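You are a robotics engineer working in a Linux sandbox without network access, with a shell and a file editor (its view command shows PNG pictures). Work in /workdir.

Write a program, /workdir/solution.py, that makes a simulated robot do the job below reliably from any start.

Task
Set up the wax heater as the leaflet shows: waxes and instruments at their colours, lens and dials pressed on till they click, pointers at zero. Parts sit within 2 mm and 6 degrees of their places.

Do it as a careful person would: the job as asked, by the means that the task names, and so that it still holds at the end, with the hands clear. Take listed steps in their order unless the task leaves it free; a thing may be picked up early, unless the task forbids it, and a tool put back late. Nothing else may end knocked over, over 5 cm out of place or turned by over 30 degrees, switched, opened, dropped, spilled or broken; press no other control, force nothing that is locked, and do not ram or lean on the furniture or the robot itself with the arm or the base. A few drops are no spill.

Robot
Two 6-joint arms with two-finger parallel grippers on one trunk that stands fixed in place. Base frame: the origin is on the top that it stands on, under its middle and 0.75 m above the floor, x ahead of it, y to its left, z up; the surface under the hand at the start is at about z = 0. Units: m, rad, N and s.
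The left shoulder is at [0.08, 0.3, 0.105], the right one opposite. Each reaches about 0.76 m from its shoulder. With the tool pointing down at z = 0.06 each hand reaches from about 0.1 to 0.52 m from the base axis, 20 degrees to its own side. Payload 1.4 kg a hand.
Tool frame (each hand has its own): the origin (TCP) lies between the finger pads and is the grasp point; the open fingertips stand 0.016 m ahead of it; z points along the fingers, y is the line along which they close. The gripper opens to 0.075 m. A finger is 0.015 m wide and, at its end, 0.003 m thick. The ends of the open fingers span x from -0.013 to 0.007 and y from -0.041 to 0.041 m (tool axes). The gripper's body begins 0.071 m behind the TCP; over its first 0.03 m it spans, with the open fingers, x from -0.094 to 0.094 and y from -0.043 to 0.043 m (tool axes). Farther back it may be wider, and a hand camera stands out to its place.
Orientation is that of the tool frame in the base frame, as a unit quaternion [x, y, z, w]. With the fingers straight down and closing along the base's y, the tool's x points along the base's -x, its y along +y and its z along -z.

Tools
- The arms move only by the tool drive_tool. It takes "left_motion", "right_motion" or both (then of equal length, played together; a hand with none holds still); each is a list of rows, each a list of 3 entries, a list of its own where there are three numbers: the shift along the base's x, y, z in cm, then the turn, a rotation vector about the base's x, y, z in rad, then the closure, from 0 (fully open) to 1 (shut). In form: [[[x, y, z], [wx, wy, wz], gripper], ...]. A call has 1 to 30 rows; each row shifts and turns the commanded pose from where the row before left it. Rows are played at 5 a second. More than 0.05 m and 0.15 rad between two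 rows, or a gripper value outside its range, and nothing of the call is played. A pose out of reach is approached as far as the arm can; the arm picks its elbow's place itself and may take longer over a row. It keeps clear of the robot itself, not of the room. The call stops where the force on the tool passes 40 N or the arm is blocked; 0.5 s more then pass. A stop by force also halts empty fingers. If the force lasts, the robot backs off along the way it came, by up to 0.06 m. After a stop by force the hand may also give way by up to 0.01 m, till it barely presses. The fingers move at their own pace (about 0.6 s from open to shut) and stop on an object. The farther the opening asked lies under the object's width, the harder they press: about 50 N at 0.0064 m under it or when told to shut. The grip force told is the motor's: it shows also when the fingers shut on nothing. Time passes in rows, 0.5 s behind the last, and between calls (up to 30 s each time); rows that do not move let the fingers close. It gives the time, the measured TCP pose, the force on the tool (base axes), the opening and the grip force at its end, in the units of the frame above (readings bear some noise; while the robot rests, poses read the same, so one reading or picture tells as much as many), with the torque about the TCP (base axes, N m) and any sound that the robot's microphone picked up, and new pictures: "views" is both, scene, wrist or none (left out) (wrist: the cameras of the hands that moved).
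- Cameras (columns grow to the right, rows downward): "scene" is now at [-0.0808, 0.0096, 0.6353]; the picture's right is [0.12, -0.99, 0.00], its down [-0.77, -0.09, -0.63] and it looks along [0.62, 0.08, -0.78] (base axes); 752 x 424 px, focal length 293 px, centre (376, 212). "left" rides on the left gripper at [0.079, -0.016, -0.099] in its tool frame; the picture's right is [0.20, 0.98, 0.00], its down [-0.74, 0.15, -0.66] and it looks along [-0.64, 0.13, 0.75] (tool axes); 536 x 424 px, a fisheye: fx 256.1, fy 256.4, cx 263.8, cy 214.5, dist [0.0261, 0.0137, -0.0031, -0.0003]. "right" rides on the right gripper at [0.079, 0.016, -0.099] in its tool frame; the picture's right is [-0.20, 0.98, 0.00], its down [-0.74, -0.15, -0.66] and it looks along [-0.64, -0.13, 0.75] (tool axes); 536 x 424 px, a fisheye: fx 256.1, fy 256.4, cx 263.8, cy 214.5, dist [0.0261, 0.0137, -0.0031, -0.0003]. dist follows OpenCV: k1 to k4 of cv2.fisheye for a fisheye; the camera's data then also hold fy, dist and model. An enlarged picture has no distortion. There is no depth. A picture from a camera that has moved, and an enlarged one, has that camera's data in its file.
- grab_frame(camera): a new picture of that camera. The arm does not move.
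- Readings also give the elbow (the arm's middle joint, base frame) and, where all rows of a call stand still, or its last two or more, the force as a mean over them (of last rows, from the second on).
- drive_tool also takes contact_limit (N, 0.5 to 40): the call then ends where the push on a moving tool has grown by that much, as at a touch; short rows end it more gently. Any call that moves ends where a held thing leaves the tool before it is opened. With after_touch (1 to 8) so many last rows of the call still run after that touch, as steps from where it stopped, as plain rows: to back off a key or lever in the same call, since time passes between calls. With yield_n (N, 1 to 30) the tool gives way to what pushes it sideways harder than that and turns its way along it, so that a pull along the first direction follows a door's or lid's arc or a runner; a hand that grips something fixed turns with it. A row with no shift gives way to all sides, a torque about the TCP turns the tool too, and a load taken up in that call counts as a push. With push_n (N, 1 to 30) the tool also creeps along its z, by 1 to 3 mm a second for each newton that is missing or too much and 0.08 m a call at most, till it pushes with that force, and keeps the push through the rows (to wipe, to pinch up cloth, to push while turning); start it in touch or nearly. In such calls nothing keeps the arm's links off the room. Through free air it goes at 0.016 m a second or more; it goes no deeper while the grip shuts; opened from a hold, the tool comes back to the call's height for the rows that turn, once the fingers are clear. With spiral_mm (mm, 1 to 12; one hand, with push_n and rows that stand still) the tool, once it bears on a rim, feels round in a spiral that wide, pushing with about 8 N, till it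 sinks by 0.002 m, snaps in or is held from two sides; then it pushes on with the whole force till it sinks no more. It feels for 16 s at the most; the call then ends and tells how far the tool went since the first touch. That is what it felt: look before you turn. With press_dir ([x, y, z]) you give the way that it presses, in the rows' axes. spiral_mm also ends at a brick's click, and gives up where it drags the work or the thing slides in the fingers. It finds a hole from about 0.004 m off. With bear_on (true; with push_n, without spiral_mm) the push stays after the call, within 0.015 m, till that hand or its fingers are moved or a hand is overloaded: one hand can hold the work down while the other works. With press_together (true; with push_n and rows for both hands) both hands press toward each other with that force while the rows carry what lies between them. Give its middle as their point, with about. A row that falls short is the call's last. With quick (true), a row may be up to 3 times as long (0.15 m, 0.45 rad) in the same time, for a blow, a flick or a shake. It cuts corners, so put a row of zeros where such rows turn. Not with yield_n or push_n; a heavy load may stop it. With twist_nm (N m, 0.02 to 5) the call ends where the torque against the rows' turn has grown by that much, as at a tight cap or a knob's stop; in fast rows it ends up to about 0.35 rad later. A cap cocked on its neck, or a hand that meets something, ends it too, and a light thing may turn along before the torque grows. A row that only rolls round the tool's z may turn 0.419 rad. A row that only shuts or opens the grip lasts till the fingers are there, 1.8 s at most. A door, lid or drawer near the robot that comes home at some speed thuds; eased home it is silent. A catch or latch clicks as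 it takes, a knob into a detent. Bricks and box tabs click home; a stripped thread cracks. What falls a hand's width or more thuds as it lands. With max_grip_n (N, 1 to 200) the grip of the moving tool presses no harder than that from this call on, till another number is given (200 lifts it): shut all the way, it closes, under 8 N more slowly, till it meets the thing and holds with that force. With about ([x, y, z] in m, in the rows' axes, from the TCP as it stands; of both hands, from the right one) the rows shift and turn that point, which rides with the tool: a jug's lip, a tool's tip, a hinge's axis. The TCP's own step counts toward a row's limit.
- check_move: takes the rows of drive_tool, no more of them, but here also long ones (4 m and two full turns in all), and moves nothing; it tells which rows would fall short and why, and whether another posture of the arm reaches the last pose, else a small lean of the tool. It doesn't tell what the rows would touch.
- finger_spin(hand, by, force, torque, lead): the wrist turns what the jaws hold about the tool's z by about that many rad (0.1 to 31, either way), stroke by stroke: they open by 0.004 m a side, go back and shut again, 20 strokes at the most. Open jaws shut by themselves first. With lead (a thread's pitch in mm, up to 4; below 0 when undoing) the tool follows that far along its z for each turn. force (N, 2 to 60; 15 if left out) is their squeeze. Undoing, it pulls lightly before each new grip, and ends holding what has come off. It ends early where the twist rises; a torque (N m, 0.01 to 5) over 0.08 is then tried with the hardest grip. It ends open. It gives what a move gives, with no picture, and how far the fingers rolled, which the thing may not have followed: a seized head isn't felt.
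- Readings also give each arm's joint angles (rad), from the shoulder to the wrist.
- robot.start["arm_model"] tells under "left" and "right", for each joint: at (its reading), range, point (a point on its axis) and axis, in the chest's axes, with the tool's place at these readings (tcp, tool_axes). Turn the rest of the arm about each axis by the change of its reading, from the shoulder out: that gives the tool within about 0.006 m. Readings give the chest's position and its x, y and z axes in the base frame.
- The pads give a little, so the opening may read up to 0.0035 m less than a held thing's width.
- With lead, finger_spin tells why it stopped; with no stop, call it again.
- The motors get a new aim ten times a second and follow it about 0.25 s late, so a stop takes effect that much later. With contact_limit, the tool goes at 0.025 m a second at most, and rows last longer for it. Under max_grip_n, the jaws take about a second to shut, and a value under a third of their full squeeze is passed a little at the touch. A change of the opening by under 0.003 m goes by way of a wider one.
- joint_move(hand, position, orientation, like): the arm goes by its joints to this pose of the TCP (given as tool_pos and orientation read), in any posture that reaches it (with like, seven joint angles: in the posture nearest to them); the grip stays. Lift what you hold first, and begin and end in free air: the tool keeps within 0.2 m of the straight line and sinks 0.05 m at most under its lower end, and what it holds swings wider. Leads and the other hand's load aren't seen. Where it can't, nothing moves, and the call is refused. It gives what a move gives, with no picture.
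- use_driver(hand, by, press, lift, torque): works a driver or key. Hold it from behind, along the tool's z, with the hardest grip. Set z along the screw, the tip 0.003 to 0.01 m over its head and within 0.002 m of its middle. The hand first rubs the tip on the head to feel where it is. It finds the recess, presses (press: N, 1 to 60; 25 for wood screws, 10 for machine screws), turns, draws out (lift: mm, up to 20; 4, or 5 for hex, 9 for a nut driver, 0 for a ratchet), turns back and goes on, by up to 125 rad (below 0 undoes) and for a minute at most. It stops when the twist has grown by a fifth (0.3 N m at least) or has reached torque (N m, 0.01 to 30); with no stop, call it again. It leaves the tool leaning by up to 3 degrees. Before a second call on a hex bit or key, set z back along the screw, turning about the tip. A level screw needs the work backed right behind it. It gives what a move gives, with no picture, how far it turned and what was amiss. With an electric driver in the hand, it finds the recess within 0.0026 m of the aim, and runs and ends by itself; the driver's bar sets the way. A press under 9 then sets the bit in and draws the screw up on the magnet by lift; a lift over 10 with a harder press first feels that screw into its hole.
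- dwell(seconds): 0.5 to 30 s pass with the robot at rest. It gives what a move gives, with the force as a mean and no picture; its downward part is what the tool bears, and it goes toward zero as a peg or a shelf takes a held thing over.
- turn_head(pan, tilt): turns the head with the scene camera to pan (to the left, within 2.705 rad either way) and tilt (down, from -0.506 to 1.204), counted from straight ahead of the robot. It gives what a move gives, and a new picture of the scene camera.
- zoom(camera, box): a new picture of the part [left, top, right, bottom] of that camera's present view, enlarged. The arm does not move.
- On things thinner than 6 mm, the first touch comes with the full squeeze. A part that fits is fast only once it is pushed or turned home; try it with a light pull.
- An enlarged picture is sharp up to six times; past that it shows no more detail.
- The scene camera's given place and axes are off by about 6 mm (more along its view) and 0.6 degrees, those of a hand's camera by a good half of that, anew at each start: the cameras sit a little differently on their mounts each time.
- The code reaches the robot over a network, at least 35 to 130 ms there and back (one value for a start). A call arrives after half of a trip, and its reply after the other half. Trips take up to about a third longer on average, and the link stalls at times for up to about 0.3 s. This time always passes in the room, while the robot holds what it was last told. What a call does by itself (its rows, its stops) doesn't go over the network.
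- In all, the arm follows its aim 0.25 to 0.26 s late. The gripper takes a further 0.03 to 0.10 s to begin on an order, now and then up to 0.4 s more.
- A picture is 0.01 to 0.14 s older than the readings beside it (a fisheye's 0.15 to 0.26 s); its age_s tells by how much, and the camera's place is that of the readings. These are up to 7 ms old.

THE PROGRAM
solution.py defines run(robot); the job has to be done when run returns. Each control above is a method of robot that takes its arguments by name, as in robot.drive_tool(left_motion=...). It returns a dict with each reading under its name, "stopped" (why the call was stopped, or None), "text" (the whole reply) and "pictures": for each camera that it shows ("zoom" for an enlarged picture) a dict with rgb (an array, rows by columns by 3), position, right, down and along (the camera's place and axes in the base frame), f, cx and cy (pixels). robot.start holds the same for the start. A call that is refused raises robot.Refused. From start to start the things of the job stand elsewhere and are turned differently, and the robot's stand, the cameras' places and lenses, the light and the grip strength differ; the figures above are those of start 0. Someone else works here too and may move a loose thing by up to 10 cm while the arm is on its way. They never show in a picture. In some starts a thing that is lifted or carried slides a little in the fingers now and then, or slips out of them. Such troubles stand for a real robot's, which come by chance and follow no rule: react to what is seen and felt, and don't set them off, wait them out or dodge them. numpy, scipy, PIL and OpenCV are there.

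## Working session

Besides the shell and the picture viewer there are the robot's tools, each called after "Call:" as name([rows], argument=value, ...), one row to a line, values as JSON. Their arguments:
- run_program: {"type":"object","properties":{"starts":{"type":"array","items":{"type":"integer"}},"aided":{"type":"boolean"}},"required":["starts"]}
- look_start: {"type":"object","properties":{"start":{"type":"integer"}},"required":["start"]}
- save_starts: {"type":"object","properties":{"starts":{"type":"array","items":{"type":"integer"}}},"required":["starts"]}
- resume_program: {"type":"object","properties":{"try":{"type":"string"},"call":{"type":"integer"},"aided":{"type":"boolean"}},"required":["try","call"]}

Start 0 reads:
clock: 0.0
left_tool_pos: [0.3965, 0.2967, 0.1173]
left_orientation: [0.0, 1.0, -0.003, -0.008]
left_wrist_force: [-0.3, 0.0, 0.1]
left_torque: [0.03, 0.0, -0.02]
left_grip_width: 0.0749
left_grip_force: 0.2
left_joint angles: [0.007, 0.44, 0.0, 1.319, 1.398, 1.566, 0.007]
left_elbow: [0.1921, 0.2991, 0.344]
right_tool_pos: [0.3975, -0.297, 0.1222]
right_orientation: [0.0, 1.0, 0.002, -0.011]
right_wrist_force: [1.0, -0.2, 0.3]
right_torque: [-0.02, 0.03, 0.01]
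right_grip_width: 0.0749
right_grip_force: 0.1
right_joint angles: [0.007, 0.452, 0.0, 1.283, 1.428, 1.567, 0.007]
right_elbow: [0.195, -0.299, 0.3421]
chest position: [0.0, 0.0001, 0.1051]
chest axes: [[1.0, 0.0, 0.0], [0.0, 1.0, 0.0], [0.0, 0.0, 1.0]]
head pan, tilt: [0.12, 0.89]
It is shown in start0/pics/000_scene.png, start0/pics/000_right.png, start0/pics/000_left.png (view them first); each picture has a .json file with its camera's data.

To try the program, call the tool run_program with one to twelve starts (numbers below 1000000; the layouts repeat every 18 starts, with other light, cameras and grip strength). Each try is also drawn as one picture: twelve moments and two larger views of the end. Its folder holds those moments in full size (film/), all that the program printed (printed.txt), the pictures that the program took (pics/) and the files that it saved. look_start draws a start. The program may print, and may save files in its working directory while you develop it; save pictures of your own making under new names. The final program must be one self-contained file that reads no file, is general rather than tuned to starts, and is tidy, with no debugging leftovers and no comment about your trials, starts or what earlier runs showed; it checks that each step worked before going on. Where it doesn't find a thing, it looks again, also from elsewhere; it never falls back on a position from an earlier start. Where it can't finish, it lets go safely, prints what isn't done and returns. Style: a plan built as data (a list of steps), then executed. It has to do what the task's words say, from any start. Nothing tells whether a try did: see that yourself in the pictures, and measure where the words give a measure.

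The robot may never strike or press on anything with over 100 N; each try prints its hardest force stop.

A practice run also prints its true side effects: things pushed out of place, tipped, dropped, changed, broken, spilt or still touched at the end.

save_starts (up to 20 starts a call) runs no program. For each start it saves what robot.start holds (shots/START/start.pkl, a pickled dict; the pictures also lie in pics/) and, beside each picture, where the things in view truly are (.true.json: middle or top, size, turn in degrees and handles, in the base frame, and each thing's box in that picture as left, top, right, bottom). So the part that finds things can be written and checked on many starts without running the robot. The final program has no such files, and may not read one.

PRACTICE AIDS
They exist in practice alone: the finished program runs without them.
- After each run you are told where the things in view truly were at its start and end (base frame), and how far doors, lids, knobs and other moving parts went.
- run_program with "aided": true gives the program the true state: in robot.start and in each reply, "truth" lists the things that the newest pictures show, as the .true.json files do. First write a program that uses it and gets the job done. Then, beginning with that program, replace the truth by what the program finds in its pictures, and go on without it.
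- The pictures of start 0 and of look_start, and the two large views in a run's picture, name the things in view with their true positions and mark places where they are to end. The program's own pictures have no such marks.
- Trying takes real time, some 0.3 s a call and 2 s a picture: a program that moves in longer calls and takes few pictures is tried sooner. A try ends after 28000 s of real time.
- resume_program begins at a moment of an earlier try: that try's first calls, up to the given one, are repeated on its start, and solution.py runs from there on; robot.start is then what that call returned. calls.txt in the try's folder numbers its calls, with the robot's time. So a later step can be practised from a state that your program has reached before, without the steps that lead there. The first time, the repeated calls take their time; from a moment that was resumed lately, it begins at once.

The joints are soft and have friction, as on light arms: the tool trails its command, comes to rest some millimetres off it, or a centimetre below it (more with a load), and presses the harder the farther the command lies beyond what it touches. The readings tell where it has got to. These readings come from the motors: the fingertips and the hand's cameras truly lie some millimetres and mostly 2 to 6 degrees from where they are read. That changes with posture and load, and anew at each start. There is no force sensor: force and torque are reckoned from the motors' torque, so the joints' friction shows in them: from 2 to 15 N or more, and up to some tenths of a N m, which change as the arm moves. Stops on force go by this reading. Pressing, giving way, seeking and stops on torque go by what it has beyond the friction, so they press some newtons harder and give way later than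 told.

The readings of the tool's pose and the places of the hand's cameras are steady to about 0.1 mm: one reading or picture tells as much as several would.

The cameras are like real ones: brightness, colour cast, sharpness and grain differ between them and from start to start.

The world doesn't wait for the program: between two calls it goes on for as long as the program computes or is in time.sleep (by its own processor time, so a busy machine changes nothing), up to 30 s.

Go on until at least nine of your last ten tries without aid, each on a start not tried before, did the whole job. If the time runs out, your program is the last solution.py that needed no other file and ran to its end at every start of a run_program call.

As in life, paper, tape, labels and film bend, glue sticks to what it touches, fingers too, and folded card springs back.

```bash
cd /workdir; ls -laR . | head -50; cat start0/pics/*.json; nproc; free -g; python3 -c "import cv2, numpy, scipy; print(cv2.__version__, numpy.__version__, scipy.__version__)"; pip list 2>/dev/null
```

```text
.:
total 16
drwxr-xr-x  4 agent agent 4096 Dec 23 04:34 .
drwxr-xr-x 22 root  root  4096 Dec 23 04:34 ..
drwxr-xr-x  2 agent agent 4096 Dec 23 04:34 pics
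drwxr-xr-x  3 agent agent 4096 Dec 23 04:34 start0

./pics:
total 8
drwxr-xr-x 2 agent agent 4096 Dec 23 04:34 .
drwxr-xr-x 4 agent agent 4096 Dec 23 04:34 ..

./start0:
total 12
drwxr-xr-x 3 agent agent 4096 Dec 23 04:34 .
drwxr-xr-x 4 agent agent 4096 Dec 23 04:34 ..
drwxr-xr-x 2 agent agent 4096 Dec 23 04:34 pics

./start0/pics:
total 1016
drwxr-xr-x 2 agent agent   4096 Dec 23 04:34 .
drwxr-xr-x 3 agent agent   4096 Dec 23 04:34 ..
-rw-r--r-- 1 agent agent    276 Jan  1  1970 000_left.json
-rw-r--r-- 1 agent agent 313024 Jan  1  1970 000_left.png
-rw-r--r-- 1 agent agent    276 Jan  1  1970 000_right.json
-rw-r--r-- 1 agent agent 234144 Jan  1  1970 000_right.png
-rw-r--r-- 1 agent agent    199 Jan  1  1970 000_scene.json
-rw-r--r-- 1 agent agent 462926 Jan  1  1970 000_scene.png
{"position": [0.3192, 0.2811, 0.2171], "right": [-0.2022, 0.9793, -0.0024], "down": [0.7487, 0.1561, 0.6443], "along": [0.6314, 0.1285, -0.7647], "f": 256.1, "cx": 263.8, "cy": 214.5, "fy": 256.4, "dist": [0.0261, 0.0137, -0.0031, -0.0003], "model": "fisheye", "age_s": 0.184}{"position": [0.3206, -0.2809, 0.223], "right": [0.2031, 0.9791, -0.0015], "down": [0.7528, -0.1552, 0.6397], "along": [0.6262, -0.131, -0.7686], "f": 256.1, "cx": 263.8, "cy": 214.5, "fy": 256.4, "dist": [0.0261, 0.0137, -0.0031, -0.0003], "model": "fisheye", "age_s": 0.248}{"position": [-0.0808, 0.0096, 0.6353], "right": [0.1194, -0.9928, 0.0], "down": [-0.7717, -0.0928, -0.6292], "along": [0.6247, 0.0751, -0.7772], "f": 292.6, "cx": 376.0, "cy": 212.0, "age_s": 0.032}2
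               total        used        free      shared  buff/cache   available
Mem:               3           0           3           0           0           3
Swap:              0           0           0
4.12.0 2.3.5 1.16.1
```

View /workdir/start0/pics/000_scene.png

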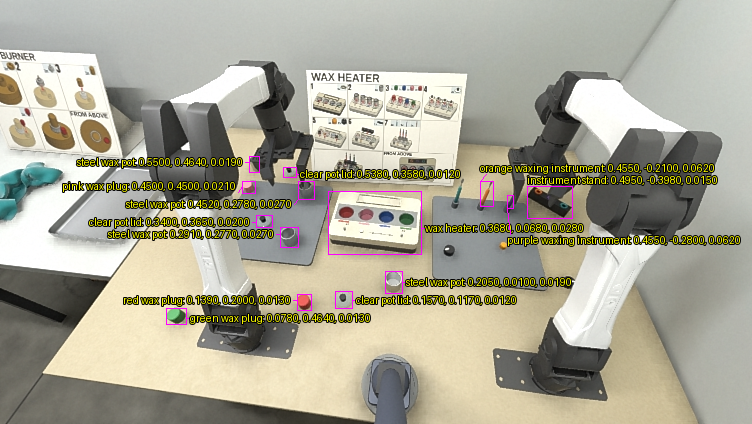

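View /workdir/start0/pics/000_right.png

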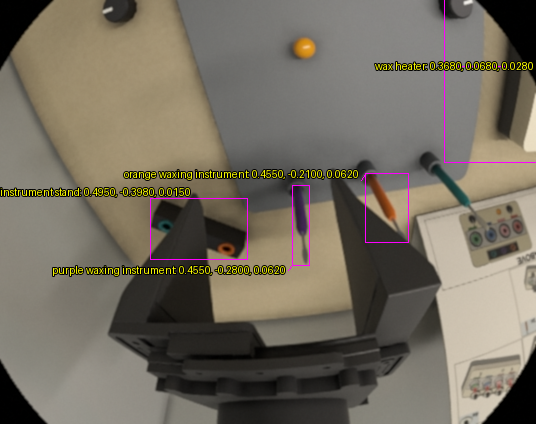

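View /workdir/start0/pics/000_left.png

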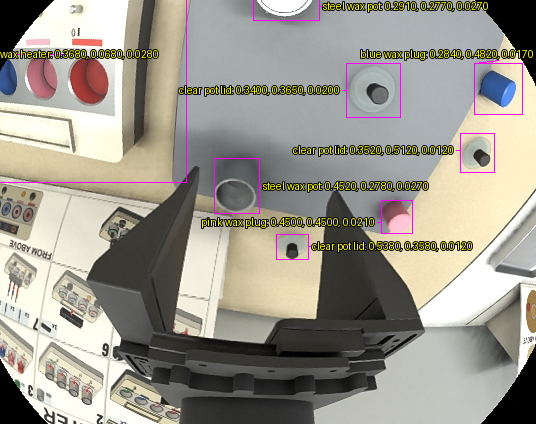

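Call:
save_starts(starts=[0,1,2,3,4,5,6,7,8,9,10,11,12,13,14,15,16,17])

```text
shots/0: start.pkl, pics/000_scene.true.json, pics/000_right.true.json, pics/000_left.true.json
shots/1: start.pkl, pics/000_scene.true.json, pics/000_right.true.json, pics/000_left.true.json
shots/2: start.pkl, pics/000_scene.true.json, pics/000_right.true.json, pics/000_left.true.json
shots/3: start.pkl, pics/000_scene.true.json, pics/000_right.true.json, pics/000_left.true.json
shots/4: start.pkl, pics/000_scene.true.json, pics/000_right.true.json, pics/000_left.true.json
shots/5: start.pkl, pics/000_scene.true.json, pics/000_right.true.json, pics/000_left.true.json
shots/6: start.pkl, pics/000_scene.true.json, pics/000_right.true.json, pics/000_left.true.json
shots/7: start.pkl, pics/000_scene.true.json, pics/000_right.true.json, pics/000_left.true.json
shots/8: start.pkl, pics/000_scene.true.json, pics/000_right.true.json, pics/000_left.true.json
shots/9: start.pkl, pics/000_scene.true.json, pics/000_right.true.json, pics/000_left.true.json
shots/10: start.pkl, pics/000_scene.true.json, pics/000_right.true.json, pics/000_left.true.json
shots/11: start.pkl, pics/000_scene.true.json, pics/000_right.true.json, pics/000_left.true.json
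shots/12: start.pkl, pics/000_scene.true.json, pics/000_right.true.json, pics/000_left.true.json
shots/13: start.pkl, pics/000_scene.true.json, pics/000_right.true.json, pics/000_left.true.json
shots/14: start.pkl, pics/000_scene.true.json, pics/000_right.true.json, pics/000_left.true.json
shots/15: start.pkl, pics/000_scene.true.json, pics/000_right.true.json, pics/000_left.true.json
shots/16: start.pkl, pics/000_scene.true.json, pics/000_right.true.json, pics/000_left.true.json
shots/17: start.pkl, pics/000_scene.true.json, pics/000_right.true.json, pics/000_left.true.json
```

```bash
cd /workdir; ls -R shots | head -30; cat shots/0/pics/*scene*.true.json; python3 -c "
import pickle
d=pickle.load(open('shots/0/start.pkl','rb'))
for k,v in d.items():
    if k=='pictures':
        for c,p in v.items(): print(c,{a:(b if a!='rgb' else b.shape) for a,b in p.items()})
    else: print(k,repr(v))
"
```

```text
shots:
0
1
10
11
12
13
14
15
16
17
2
3
4
5
6
7
8
9

shots/0:
pics
start.pkl

shots/0/pics:
000_left.json
000_left.png
000_left.true.json
000_right.json
000_right.png
{"time_s": 0.0, "things": [{"name": "wax heater", "centre": [0.368, 0.068, 0.028], "size": [0.22, 0.144, 0.055], "yaw": -92.0, "tilt": 0, "foot_top_z": [0.0, 0.055], "box": [328, 191, 421, 254]}, {"name": "steel wax pot", "centre": [0.55, 0.464, 0.019], "size": [0.036, 0.036, 0.038], "yaw": -121.0, "tilt": 0, "foot_top_z": [0.0, 0.038], "box": [249, 156, 259, 172]}, {"name": "red wax plug", "centre": [0.139, 0.2, 0.013], "size": [0.027, 0.027, 0.026], "yaw": -113.0, "tilt": 0, "foot_top_z": [0.0, 0.026], "box": [297, 294, 311, 310]}, {"name": "clear pot lid", "centre": [0.538, 0.358, 0.012], "size": [0.039, 0.039, 0.023], "yaw": 107.0, "tilt": 0, "foot_top_z": [0.0, 0.023], "box": [283, 167, 296, 177]}, {"name":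 "steel wax pot", "centre": [0.291, 0.277, 0.027], "size": [0.036, 0.036, 0.038], "yaw": -174.0, "tilt": 0, "foot_top_z": [0.008, 0.046], "box": [280, 227, 298, 247]}, {"name": "pink wax plug", "centre": [0.45, 0.45, 0.021], "size": [0.027, 0.027, 0.026], "yaw": -88.0, "tilt": 0, "foot_top_z": [0.008, 0.034], "box": [242, 181, 255, 193]}, {"name": "clear pot lid", "centre": [0.352, 0.512, 0.012], "size": [0.039, 0.039, 0.023], "yaw": 170.0, "tilt": 0, "foot_top_z": [0.0, 0.023]}, {"name": "steel wax pot", "centre": [0.452, 0.278, 0.027], "size": [0.036, 0.036, 0.038], "yaw": 165.0, "tilt": 0, "foot_top_z": [0.008, 0.046], "box": [298, 181, 314, 199]}, {"name": "blue wax plug", "centre": [0.284, 0.482, 0.017], "size": [0.027, 0.027, 0.026], "yaw": 132.0, "tilt": 24, "foot_top_z": [-0.003, 0.036]}, {"name": "clear pot lid", "centre": [0.157, 0.117, 0.012], "size": [0.039, 0.039, 0.023], "yaw": 74.0, "tilt": 0, "foot_top_z": [0.0, 0.023], "box": [335, 291, 352, 308]}, {"name": "steel wax pot", "centre": [0.205, 0.01, 0.019], "size": [0.036, 0.036, 0.038], "yaw": 44.0, "tilt": 0, "foot_top_z": [0.0, 0.038], "box": [385, 271, 402, 293]}, {"name": "green wax plug", "centre": [0.078, 0.464, 0.013], "size": [0.027, 0.027, 0.026], "yaw": 28.0, "tilt": 0, "foot_top_z": [0.0, 0.026], "box": [166, 308, 186, 324]}, {"name": "clear pot lid", "centre": [0.34, 0.365, 0.02], "size": [0.039, 0.039, 0.023], "yaw": -93.0, "tilt": 0, "foot_top_z": [0.008, 0.031], "box": [256, 215, 272, 227]}, {"name": "instrument stand", "centre": [0.495, -0.398, 0.015], "size": [0.108, 0.022, 0.03], "yaw": -129.0, "tilt": 0, "foot_top_z": [0.0, 0.03], "box": [527, 186, 572, 218]}, {"name": "orange waxing instrument", "centre": [0.455, -0.21, 0.062], "size": [0.009, 0.009, 0.108], "yaw": -90.0, "tilt": 0, "foot_top_z":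 [0.008, 0.116], "box": [480, 181, 493, 206]}, {"name": "purple waxing instrument", "centre": [0.455, -0.28, 0.062], "size": [0.009, 0.009, 0.108], "yaw": -90.0, "tilt": 0, "foot_top_z": [0.008, 0.116], "box": [507, 195, 513, 208]}]}stopped None
text 'clock: 0.0\nleft_tool_pos: [0.3965, 0.2967, 0.1173]\nleft_orientation: [0.0, 1.0, -0.003, -0.008]\nleft_wrist_force: [-0.3, 0.0, 0.1]\nleft_torque: [0.03, 0.0, -0.02]\nleft_grip_width: 0.0749\nleft_grip_force: 0.2\nleft_joint angles: [0.007, 0.44, 0.0, 1.319, 1.398, 1.566, 0.007]\nleft_elbow: [0.1921, 0.2991, 0.344]\nright_tool_pos: [0.3975, -0.297, 0.1222]\nright_orientation: [0.0, 1.0, 0.002, -0.011]\nright_wrist_force: [1.0, -0.2, 0.3]\nright_torque: [-0.02, 0.03, 0.01]\nright_grip_width: 0.0749\nright_grip_force: 0.1\nright_joint angles: [0.007, 0.452, 0.0, 1.283, 1.428, 1.567, 0.007]\nright_elbow: [0.195, -0.299, 0.3421]\nchest position: [0.0, 0.0001, 0.1051]\nchest axes: [[1.0, 0.0, 0.0], [0.0, 1.0, 0.0], [0.0, 0.0, 1.0]]\nhead pan, tilt: [0.12, 0.89]'
clock 0.0
left_tool_pos [0.3965, 0.2967, 0.1173]
left_orientation [0.0, 1.0, -0.003, -0.008]
left_wrist_force [-0.3, 0.0, 0.1]
left_torque [0.03, 0.0, -0.02]
left_grip_width 0.0749
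left_grip_force 0.2
left_joint angles [0.007, 0.44, 0.0, 1.319, 1.398, 1.566, 0.007]
left_elbow [0.1921, 0.2991, 0.344]
right_tool_pos [0.3975, -0.297, 0.1222]
right_orientation [0.0, 1.0, 0.002, -0.011]
right_wrist_force [1.0, -0.2, 0.3]
right_torque [-0.02, 0.03, 0.01]
right_grip_width 0.0749
right_grip_force 0.1
right_joint angles [0.007, 0.452, 0.0, 1.283, 1.428, 1.567, 0.007]
right_elbow [0.195, -0.299, 0.3421]
chest position [0.0, 0.0001, 0.1051]
chest axes [[1.0, 0.0, 0.0], [0.0, 1.0, 0.0], [0.0, 0.0, 1.0]]
head pan, tilt [0.12, 0.89]
scene {'position': array([-0.0808,  0.0096,  0.6353]), 'right': array([ 0.1194, -0.9928,  0.    ]), 'down': array([-0.7717, -0.0928, -0.6292]), 'along': array([ 0.6247,  0.0751, -0.7772]), 'f': 292.6, 'cx': 376.0, 'cy': 212.0, 'age_s': 0.032, 'rgb': (424, 752, 3)}
right {'position': array([ 0.3206, -0.2809,  0.223 ]), 'right': array([ 0.2031,  0.9791, -0.0015]), 'down': array([ 0.7528, -0.1552,  0.6397]), 'along': array([ 0.6262, -0.131 , -0.7686]), 'f': 256.1, 'cx': 263.8, 'cy': 214.5, 'fy': 256.4, 'dist': array([ 0.0261,  0.0137, -0.0031, -0.0003]), 'model': 'fisheye', 'age_s': 0.248, 'rgb': (424, 536, 3)}
left {'position': array([0.3192, 0.2811, 0.2171]), 'right': array([-0.2022,  0.9793, -0.0024]), 'down': array([0.7487, 0.1561, 0.6443]), 'along': array([ 0.6314,  0.1285, -0.7647]), 'f': 256.1, 'cx': 263.8, 'cy': 214.5, 'fy': 256.4, 'dist': array([ 0.0261,  0.0137, -0.0031, -0.0003]), 'model': 'fisheye', 'age_s': 0.184, 'rgb': (424, 536, 3)}
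arm_model {'left': {'at': [0.00681, 0.43947, 0.0, 1.32017, 1.39749, 1.56556, 0.00628], 'range': [[-2.58309, 3.01942], [-1.53589, 2.05949], [0.0, 0.0], [0.03491, 3.05433], [-1.53589, 1.53589], [0.03491, 3.10669], [-2.05949, 2.05949]], 'point': [[0.06, 0.3, -0.0409], [0.08, 0.2998, 0.0], [0.08, 0.2998, 0.0], [0.1923, 0.2991, 0.2389], [0.4442, 0.2973, 0.2519], [0.4826, 0.2971, 0.1772], [0.4425, 0.2972, 0.1426]], 'axis': [[0.0, 0.0, -1.0], [0.0068, 1.0, 0.0], [0.0, 0.0, 0.0], [0.0068, 1.0, 0.0], [0.0068, 1.0, 0.0], [0.9999, -0.0068, -0.0157], [0.0157, 0.0052, 0.9999]], 'slides': [False, False, False, False, False, False, False], 'tcp': [0.3965, 0.2966, 0.0123], 'tool_axes': [[-0.9999, 0.0006, 0.0157], [0.0006, 1.0, -0.0052], [-0.0157, -0.0052, -0.9999]]}, 'right': {'at': [0.00646, 0.45239, 0.0, 1.28334, 1.42838, 1.56713, 0.00628], 'range': [[-2.58309, 3.01942], [-1.53589, 2.05949], [0.0, 0.0], [0.03491, 3.05433], [-1.53589, 1.53589], [0.03491, 3.10669], [-2.05949, 2.05949]], 'point': [[0.06, -0.3, -0.0409], [0.08, -0.2998, 0.0], [0.08, -0.2998, 0.0], [0.1954, -0.2991, 0.2375], [0.4469, -0.2975, 0.2564], [0.4847, -0.2973, 0.1816], [0.4445, -0.2974, 0.1472]], 'axis': [[0.0, 0.0, 1.0], [-0.0064, 1.0, 0.0], [0.0, 0.0, 0.0], [-0.0064, 1.0, 0.0], [-0.0064, 1.0, 0.0], [-0.9997, -0.0064, 0.0225], [-0.0226, 0.0036, -0.9997]], 'slides': [False, False, False, False, False, False, False], 'tcp': [0.3975, -0.2969, 0.0172], 'tool_axes': [[-0.9997, -0.0002, 0.0226], [-0.0001, 1.0, 0.0036], [-0.0226, 0.0036, -0.9997]]}}
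```

```bash
cd /workdir; cat > solution.py <<'EOF'
import numpy as np, cv2
def run(robot):
    def sv(n,p): cv2.imwrite(n+'.png', p['rgb'][:,:,::-1])
    r=robot.zoom(camera='scene', box=[300,62,474,190]); sv('z_leaf', r['pictures']['zoom']); print(r['text']); print({k:(v if k!='rgb' else v.shape) for k,v in r['pictures']['zoom'].items()})
    for i,b in enumerate([[304,66,390,125],[382,66,470,125],[304,115,390,188],[382,115,470,188],[320,180,430,260],[425,170,580,290],[225,150,330,270],[280,260,410,320]]):
        r=robot.zoom(camera='scene', box=b); sv('z_%d'%i, r['pictures']['zoom'])
    print(robot.start.get('truth'))
    print([a for a in dir(robot)])
EOF
```

```text
(no output)
```

Call:
run_program(starts=[0], aided=true)

```text
start 0: the program ran to its end; ended at 1 s after 9 calls; force stops 0; side effects: none; picture: runs/002_start0/film.png
truly, at the start (base frame, m): wax heater middle [0.368, 0.068, 0.028], turned -92.0 degrees; steel wax pot middle [0.55, 0.464, 0.019], turned -121.0 degrees; red wax plug middle [0.139, 0.2, 0.013], turned -113.0 degrees; clear pot lid middle [0.538, 0.358, 0.012], turned 107.0 degrees; steel wax pot middle [0.291, 0.277, 0.027], turned -174.0 degrees; pink wax plug middle [0.45, 0.45, 0.021], turned -88.0 degrees; clear pot lid middle [0.352, 0.512, 0.012], turned 170.0 degrees; steel wax pot middle [0.452, 0.278, 0.027], turned 165.0 degrees; blue wax plug middle [0.284, 0.482, 0.017], turned 132.0 degrees; clear pot lid middle [0.157, 0.117, 0.012], turned 74.0 degrees; steel wax pot middle [0.205, 0.01, 0.019], turned 44.0 degrees; green wax plug middle [0.078, 0.464, 0.013], turned 28.0 degrees; clear pot lid middle [0.34, 0.365, 0.02], turned -93.0 degrees; instrument stand middle [0.495,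 -0.398, 0.015], turned -129.0 degrees; orange waxing instrument middle [0.455, -0.21, 0.062], turned -90.0 degrees; purple waxing instrument middle [0.455, -0.28, 0.062], turned -90.0 degrees
truly, at the end (base frame, m): wax heater middle [0.368, 0.068, 0.028], turned -92.0 degrees; steel wax pot middle [0.55, 0.464, 0.019], turned -121.0 degrees; red wax plug middle [0.139, 0.2, 0.013], turned -113.0 degrees; clear pot lid middle [0.538, 0.358, 0.012], turned 107.0 degrees; steel wax pot middle [0.291, 0.277, 0.027], turned -174.0 degrees; pink wax plug middle [0.45, 0.45, 0.021], turned -88.0 degrees; clear pot lid middle [0.352, 0.512, 0.012], turned 170.0 degrees; steel wax pot middle [0.452, 0.278, 0.027], turned 165.0 degrees; blue wax plug middle [0.284, 0.482, 0.017], turned 132.0 degrees; clear pot lid middle [0.157, 0.117, 0.012], turned 74.0 degrees; steel wax pot middle [0.205, 0.01, 0.019], turned 44.0 degrees; green wax plug middle [0.078, 0.464, 0.013], turned 28.0 degrees; clear pot lid middle [0.34, 0.365, 0.02], turned -93.0 degrees; instrument stand middle [0.495, -0.398, 0.015], turned -129.0 degrees; orange waxing instrument middle [0.455, -0.21, 0.062], turned -90.0 degrees; purple waxing instrument middle [0.455, -0.28, 0.062], turned -90.0 degrees
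': 'red wax plug', 'centre': [0.139, 0.2, 0.013], 'size': [0.027, 0.027, 0.026], 'yaw': -113.0, 'tilt': 0, 'foot_top_z': [0.0, 0.026]}, {'name': 'clear pot lid', 'centre': [0.538, 0.358, 0.012], 'size': [0.039, 0.039, 0.023], 'yaw': 107.0, 'tilt': 0, 'foot_top_z': [0.0, 0.023]}, {'name': 'steel wax pot', 'centre': [0.291, 0.277, 0.027], 'size': [0.036, 0.036, 0.038], 'yaw': -174.0, 'tilt': 0, 'foot_top_z': [0.008, 0.046]}, {'name': 'pink wax plug', 'centre': [0.45, 0.45, 0.021], 'size': [0.027, 0.027, 0.026], 'yaw': -88.0, 'tilt': 0, 'foot_top_z': [0.008, 0.034]}, {'name': 'clear pot lid', 'centre': [0.352, 0.512, 0.012], 'size': [0.039, 0.039, 0.023], 'yaw': 170.0, 'tilt': 0, 'foot_top_z': [0.0, 0.023]}, {'name': 'steel wax pot', 'centre': [0.452, 0.278, 0.027], 'size': [0.036, 0.036, 0.038], 'yaw': 165.0, 'tilt': 0, 'foot_top_z': [0.008, 0.046]}, {'name': 'blue wax plug', 'centre': [0.284, 0.482, 0.017], 'size': [0.027, 0.027, 0.026], 'yaw': 132.0, 'tilt': 24, 'foot_top_z': [-0.003, 0.036]}, {'name': 'clear pot lid', 'centre': [0.157, 0.117, 0.012], 'size': [0.039, 0.039, 0.023], 'yaw': 74.0, 'tilt': 0, 'foot_top_z': [0.0, 0.023]}, {'name': 'steel wax pot', 'centre': [0.205, 0.01, 0.019], 'size': [0.036, 0.036, 0.038], 'yaw': 44.0, 'tilt': 0, 'foot_top_z': [0.0, 0.038]}, {'name': 'green wax plug', 'centre': [0.078, 0.464, 0.013], 'size': [0.027, 0.027, 0.026], 'yaw': 28.0, 'tilt': 0, 'foot_top_z': [0.0, 0.026]}, {'name': 'clear pot lid', 'centre': [0.34, 0.365, 0.02], 'size': [0.039, 0.039, 0.023], 'yaw': -93.0, 'tilt': 0, 'foot_top_z': [0.008, 0.031]}, {'name': 'instrument stand', 'centre': [0.495, -0.398, 0.015], 'size': [0.108, 0.022, 0.03], 'yaw': -129.0, 'tilt': 0, 'foot_top_z': [0.0, 0.03]}, {'name': 'orange waxing instrument', 'centre': [0.455, -0.21, 0.062], 'size':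 [0.009, 0.009, 0.108], 'yaw': -90.0, 'tilt': 0, 'foot_top_z': [0.008, 0.116]}, {'name': 'purple waxing instrument', 'centre': [0.455, -0.28, 0.062], 'size': [0.009, 0.009, 0.108], 'yaw': -90.0, 'tilt': 0, 'foot_top_z': [0.008, 0.116]}]
['Refused', '__class__', '__delattr__', '__dict__', '__dir__', '__doc__', '__eq__', '__firstlineno__', '__format__', '__ge__', '__getattr__', '__getattribute__', '__getstate__', '__gt__', '__hash__', '__init__', '__init_subclass__', '__le__', '__lt__', '__module__', '__ne__', '__new__', '__reduce__', '__reduce_ex__', '__repr__', '__setattr__', '__sizeof__', '__static_attributes__', '__str__', '__subclasshook__', '__weakref__', '_answer', '_n', 'start']
```

```bash
cd /workdir; ls -R runs/002_start0; head -c 1500 runs/002_start0/printed.txt
```

```text
runs/002_start0:
calls.txt
film
film.png
pics
printed.txt
solution.py
z_0.png
z_1.png
z_2.png
z_3.png
z_4.png
z_5.png
z_6.png
z_7.png
z_leaf.png

runs/002_start0/film:
00_0s.png
01_0s.png
02_0s.png
03_0s.png
04_0s.png
05_0s.png
06_1s.png
07_1s.png
08_1s.png
09_1s.png
10_1s.png
11_1s.png

runs/002_start0/pics:
000_left.json
000_left.png
000_right.json
000_right.png
000_scene.json
000_scene.png
001_zoom.json
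001_zoom.png
002_zoom.json
002_zoom.png
003_zoom.json
003_zoom.png
004_zoom.json
004_zoom.png
005_zoom.json
005_zoom.png
006_zoom.json
006_zoom.png
007_zoom.json
007_zoom.png
008_zoom.json
008_zoom.png
009_zoom.json
009_zoom.png
3.31 times; it has an f, cx and cy of its own
{'position': array([-0.0808,  0.0096,  0.6353]), 'right': array([ 0.1194, -0.9928,  0.    ]), 'down': array([-0.7717, -0.0928, -0.6292]), 'along': array([ 0.6247,  0.0751, -0.7772]), 'f': 969.1, 'cx': 339.6, 'cy': 496.9, 'age_s': 0.042, 'rgb': (424, 752, 3)}
[{'name': 'wax heater', 'centre': [0.368, 0.068, 0.028], 'size': [0.22, 0.144, 0.055], 'yaw': -92.0, 'tilt': 0, 'foot_top_z': [0.0, 0.055]}, {'name': 'steel wax pot', 'centre': [0.55, 0.464, 0.019], 'size': [0.036, 0.036, 0.038], 'yaw': -121.0, 'tilt': 0, 'foot_top_z': [0.0, 0.038]}, {'name': 'red wax plug', 'centre': [0.139, 0.2, 0.013], 'size': [0.027, 0.027, 0.026], 'yaw': -113.0, 'tilt': 0, 'foot_top_z': [0.0, 0.026]}, {'name': 'clear pot lid', 'centre': [0.538, 0.358, 0.012], 'size': [0.039, 0.039, 0.023], 'yaw': 107.0, 'tilt': 0, 'foot_top_z': [0.0, 0.023]}, {'name': 'steel wax pot', 'centre': [0.291, 0.277, 0.027], 'size': [0.036, 0.036, 0.038], 'yaw': -174.0, 'tilt': 0, 'foot_top_z': [0.008, 0.046]}, {'name': 'pink wax plug', 'centre': [0.45, 0.45, 0.021], 'size': [0.027, 0.027, 0.026], 'yaw': -88.0, 'tilt': 0, 'foot_top_z': [0.008, 0.034]}, {'name': 'clear pot lid', 'centre': [0.352, 0.512, 0.012], 'size': [0.039, 0.039, 0.023], 'yaw': 170.0, 'tilt': 0, 'foot_top_z': [0.0, 0.023]}, {'name': 'steel wax pot', 'centre': [0.452, 0.278, 0.027], 'size': [0.036, 0.036, 0.038], 'yaw': 165.0, 'tilt': 0, 'foot_top_z': [0.008, 0.046]}, {'name': 'blue wax plug', 'centre': [0.284,
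```

View /workdir/runs/002_start0/film.png

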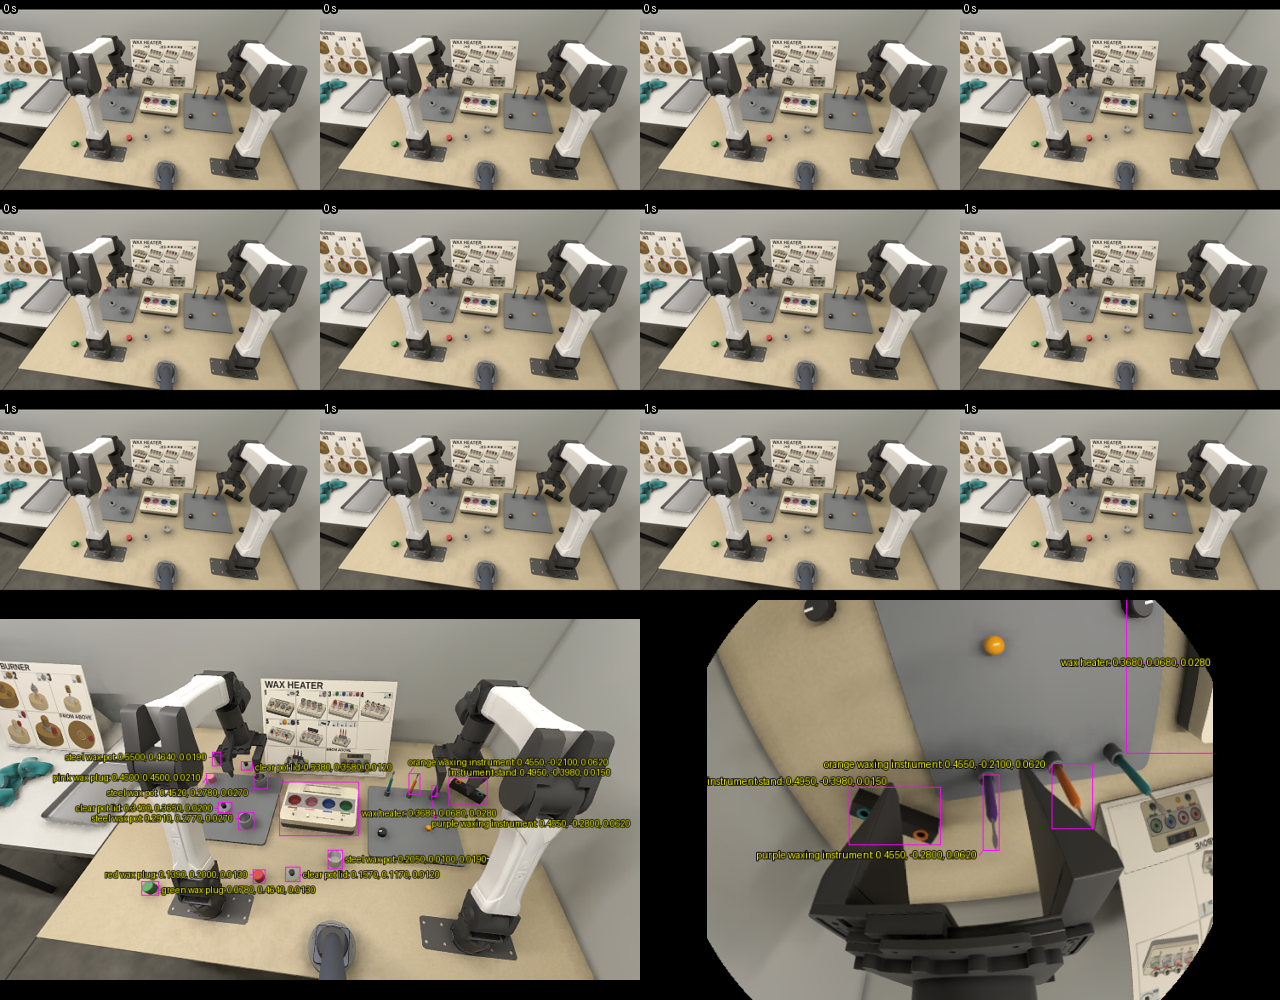

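View /workdir/runs/002_start0/z_leaf.png

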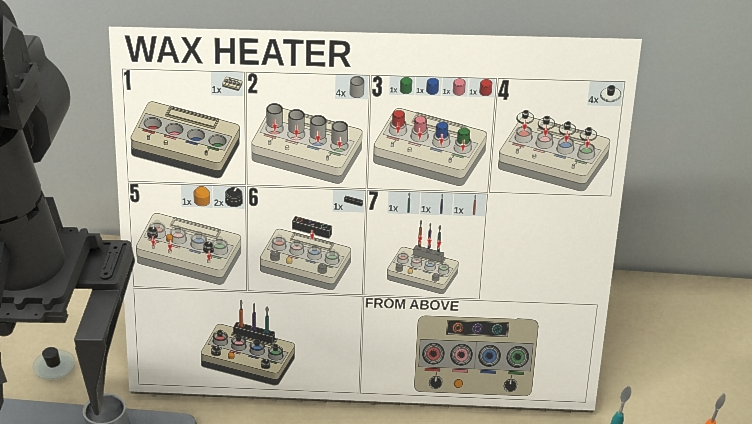

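```bash
cd /workdir/runs/002_start0; python3 -c "
import cv2,numpy as np
a=[cv2.imread('z_%d.png'%i) for i in range(8)]
cv2.imwrite('/tmp/a.png',np.vstack([np.hstack(a[:2]),np.hstack(a[2:4])]))
cv2.imwrite('/tmp/b.png',np.vstack([np.hstack(a[4:6]),np.hstack(a[6:8])]))
"
```

```text
(no output)
```

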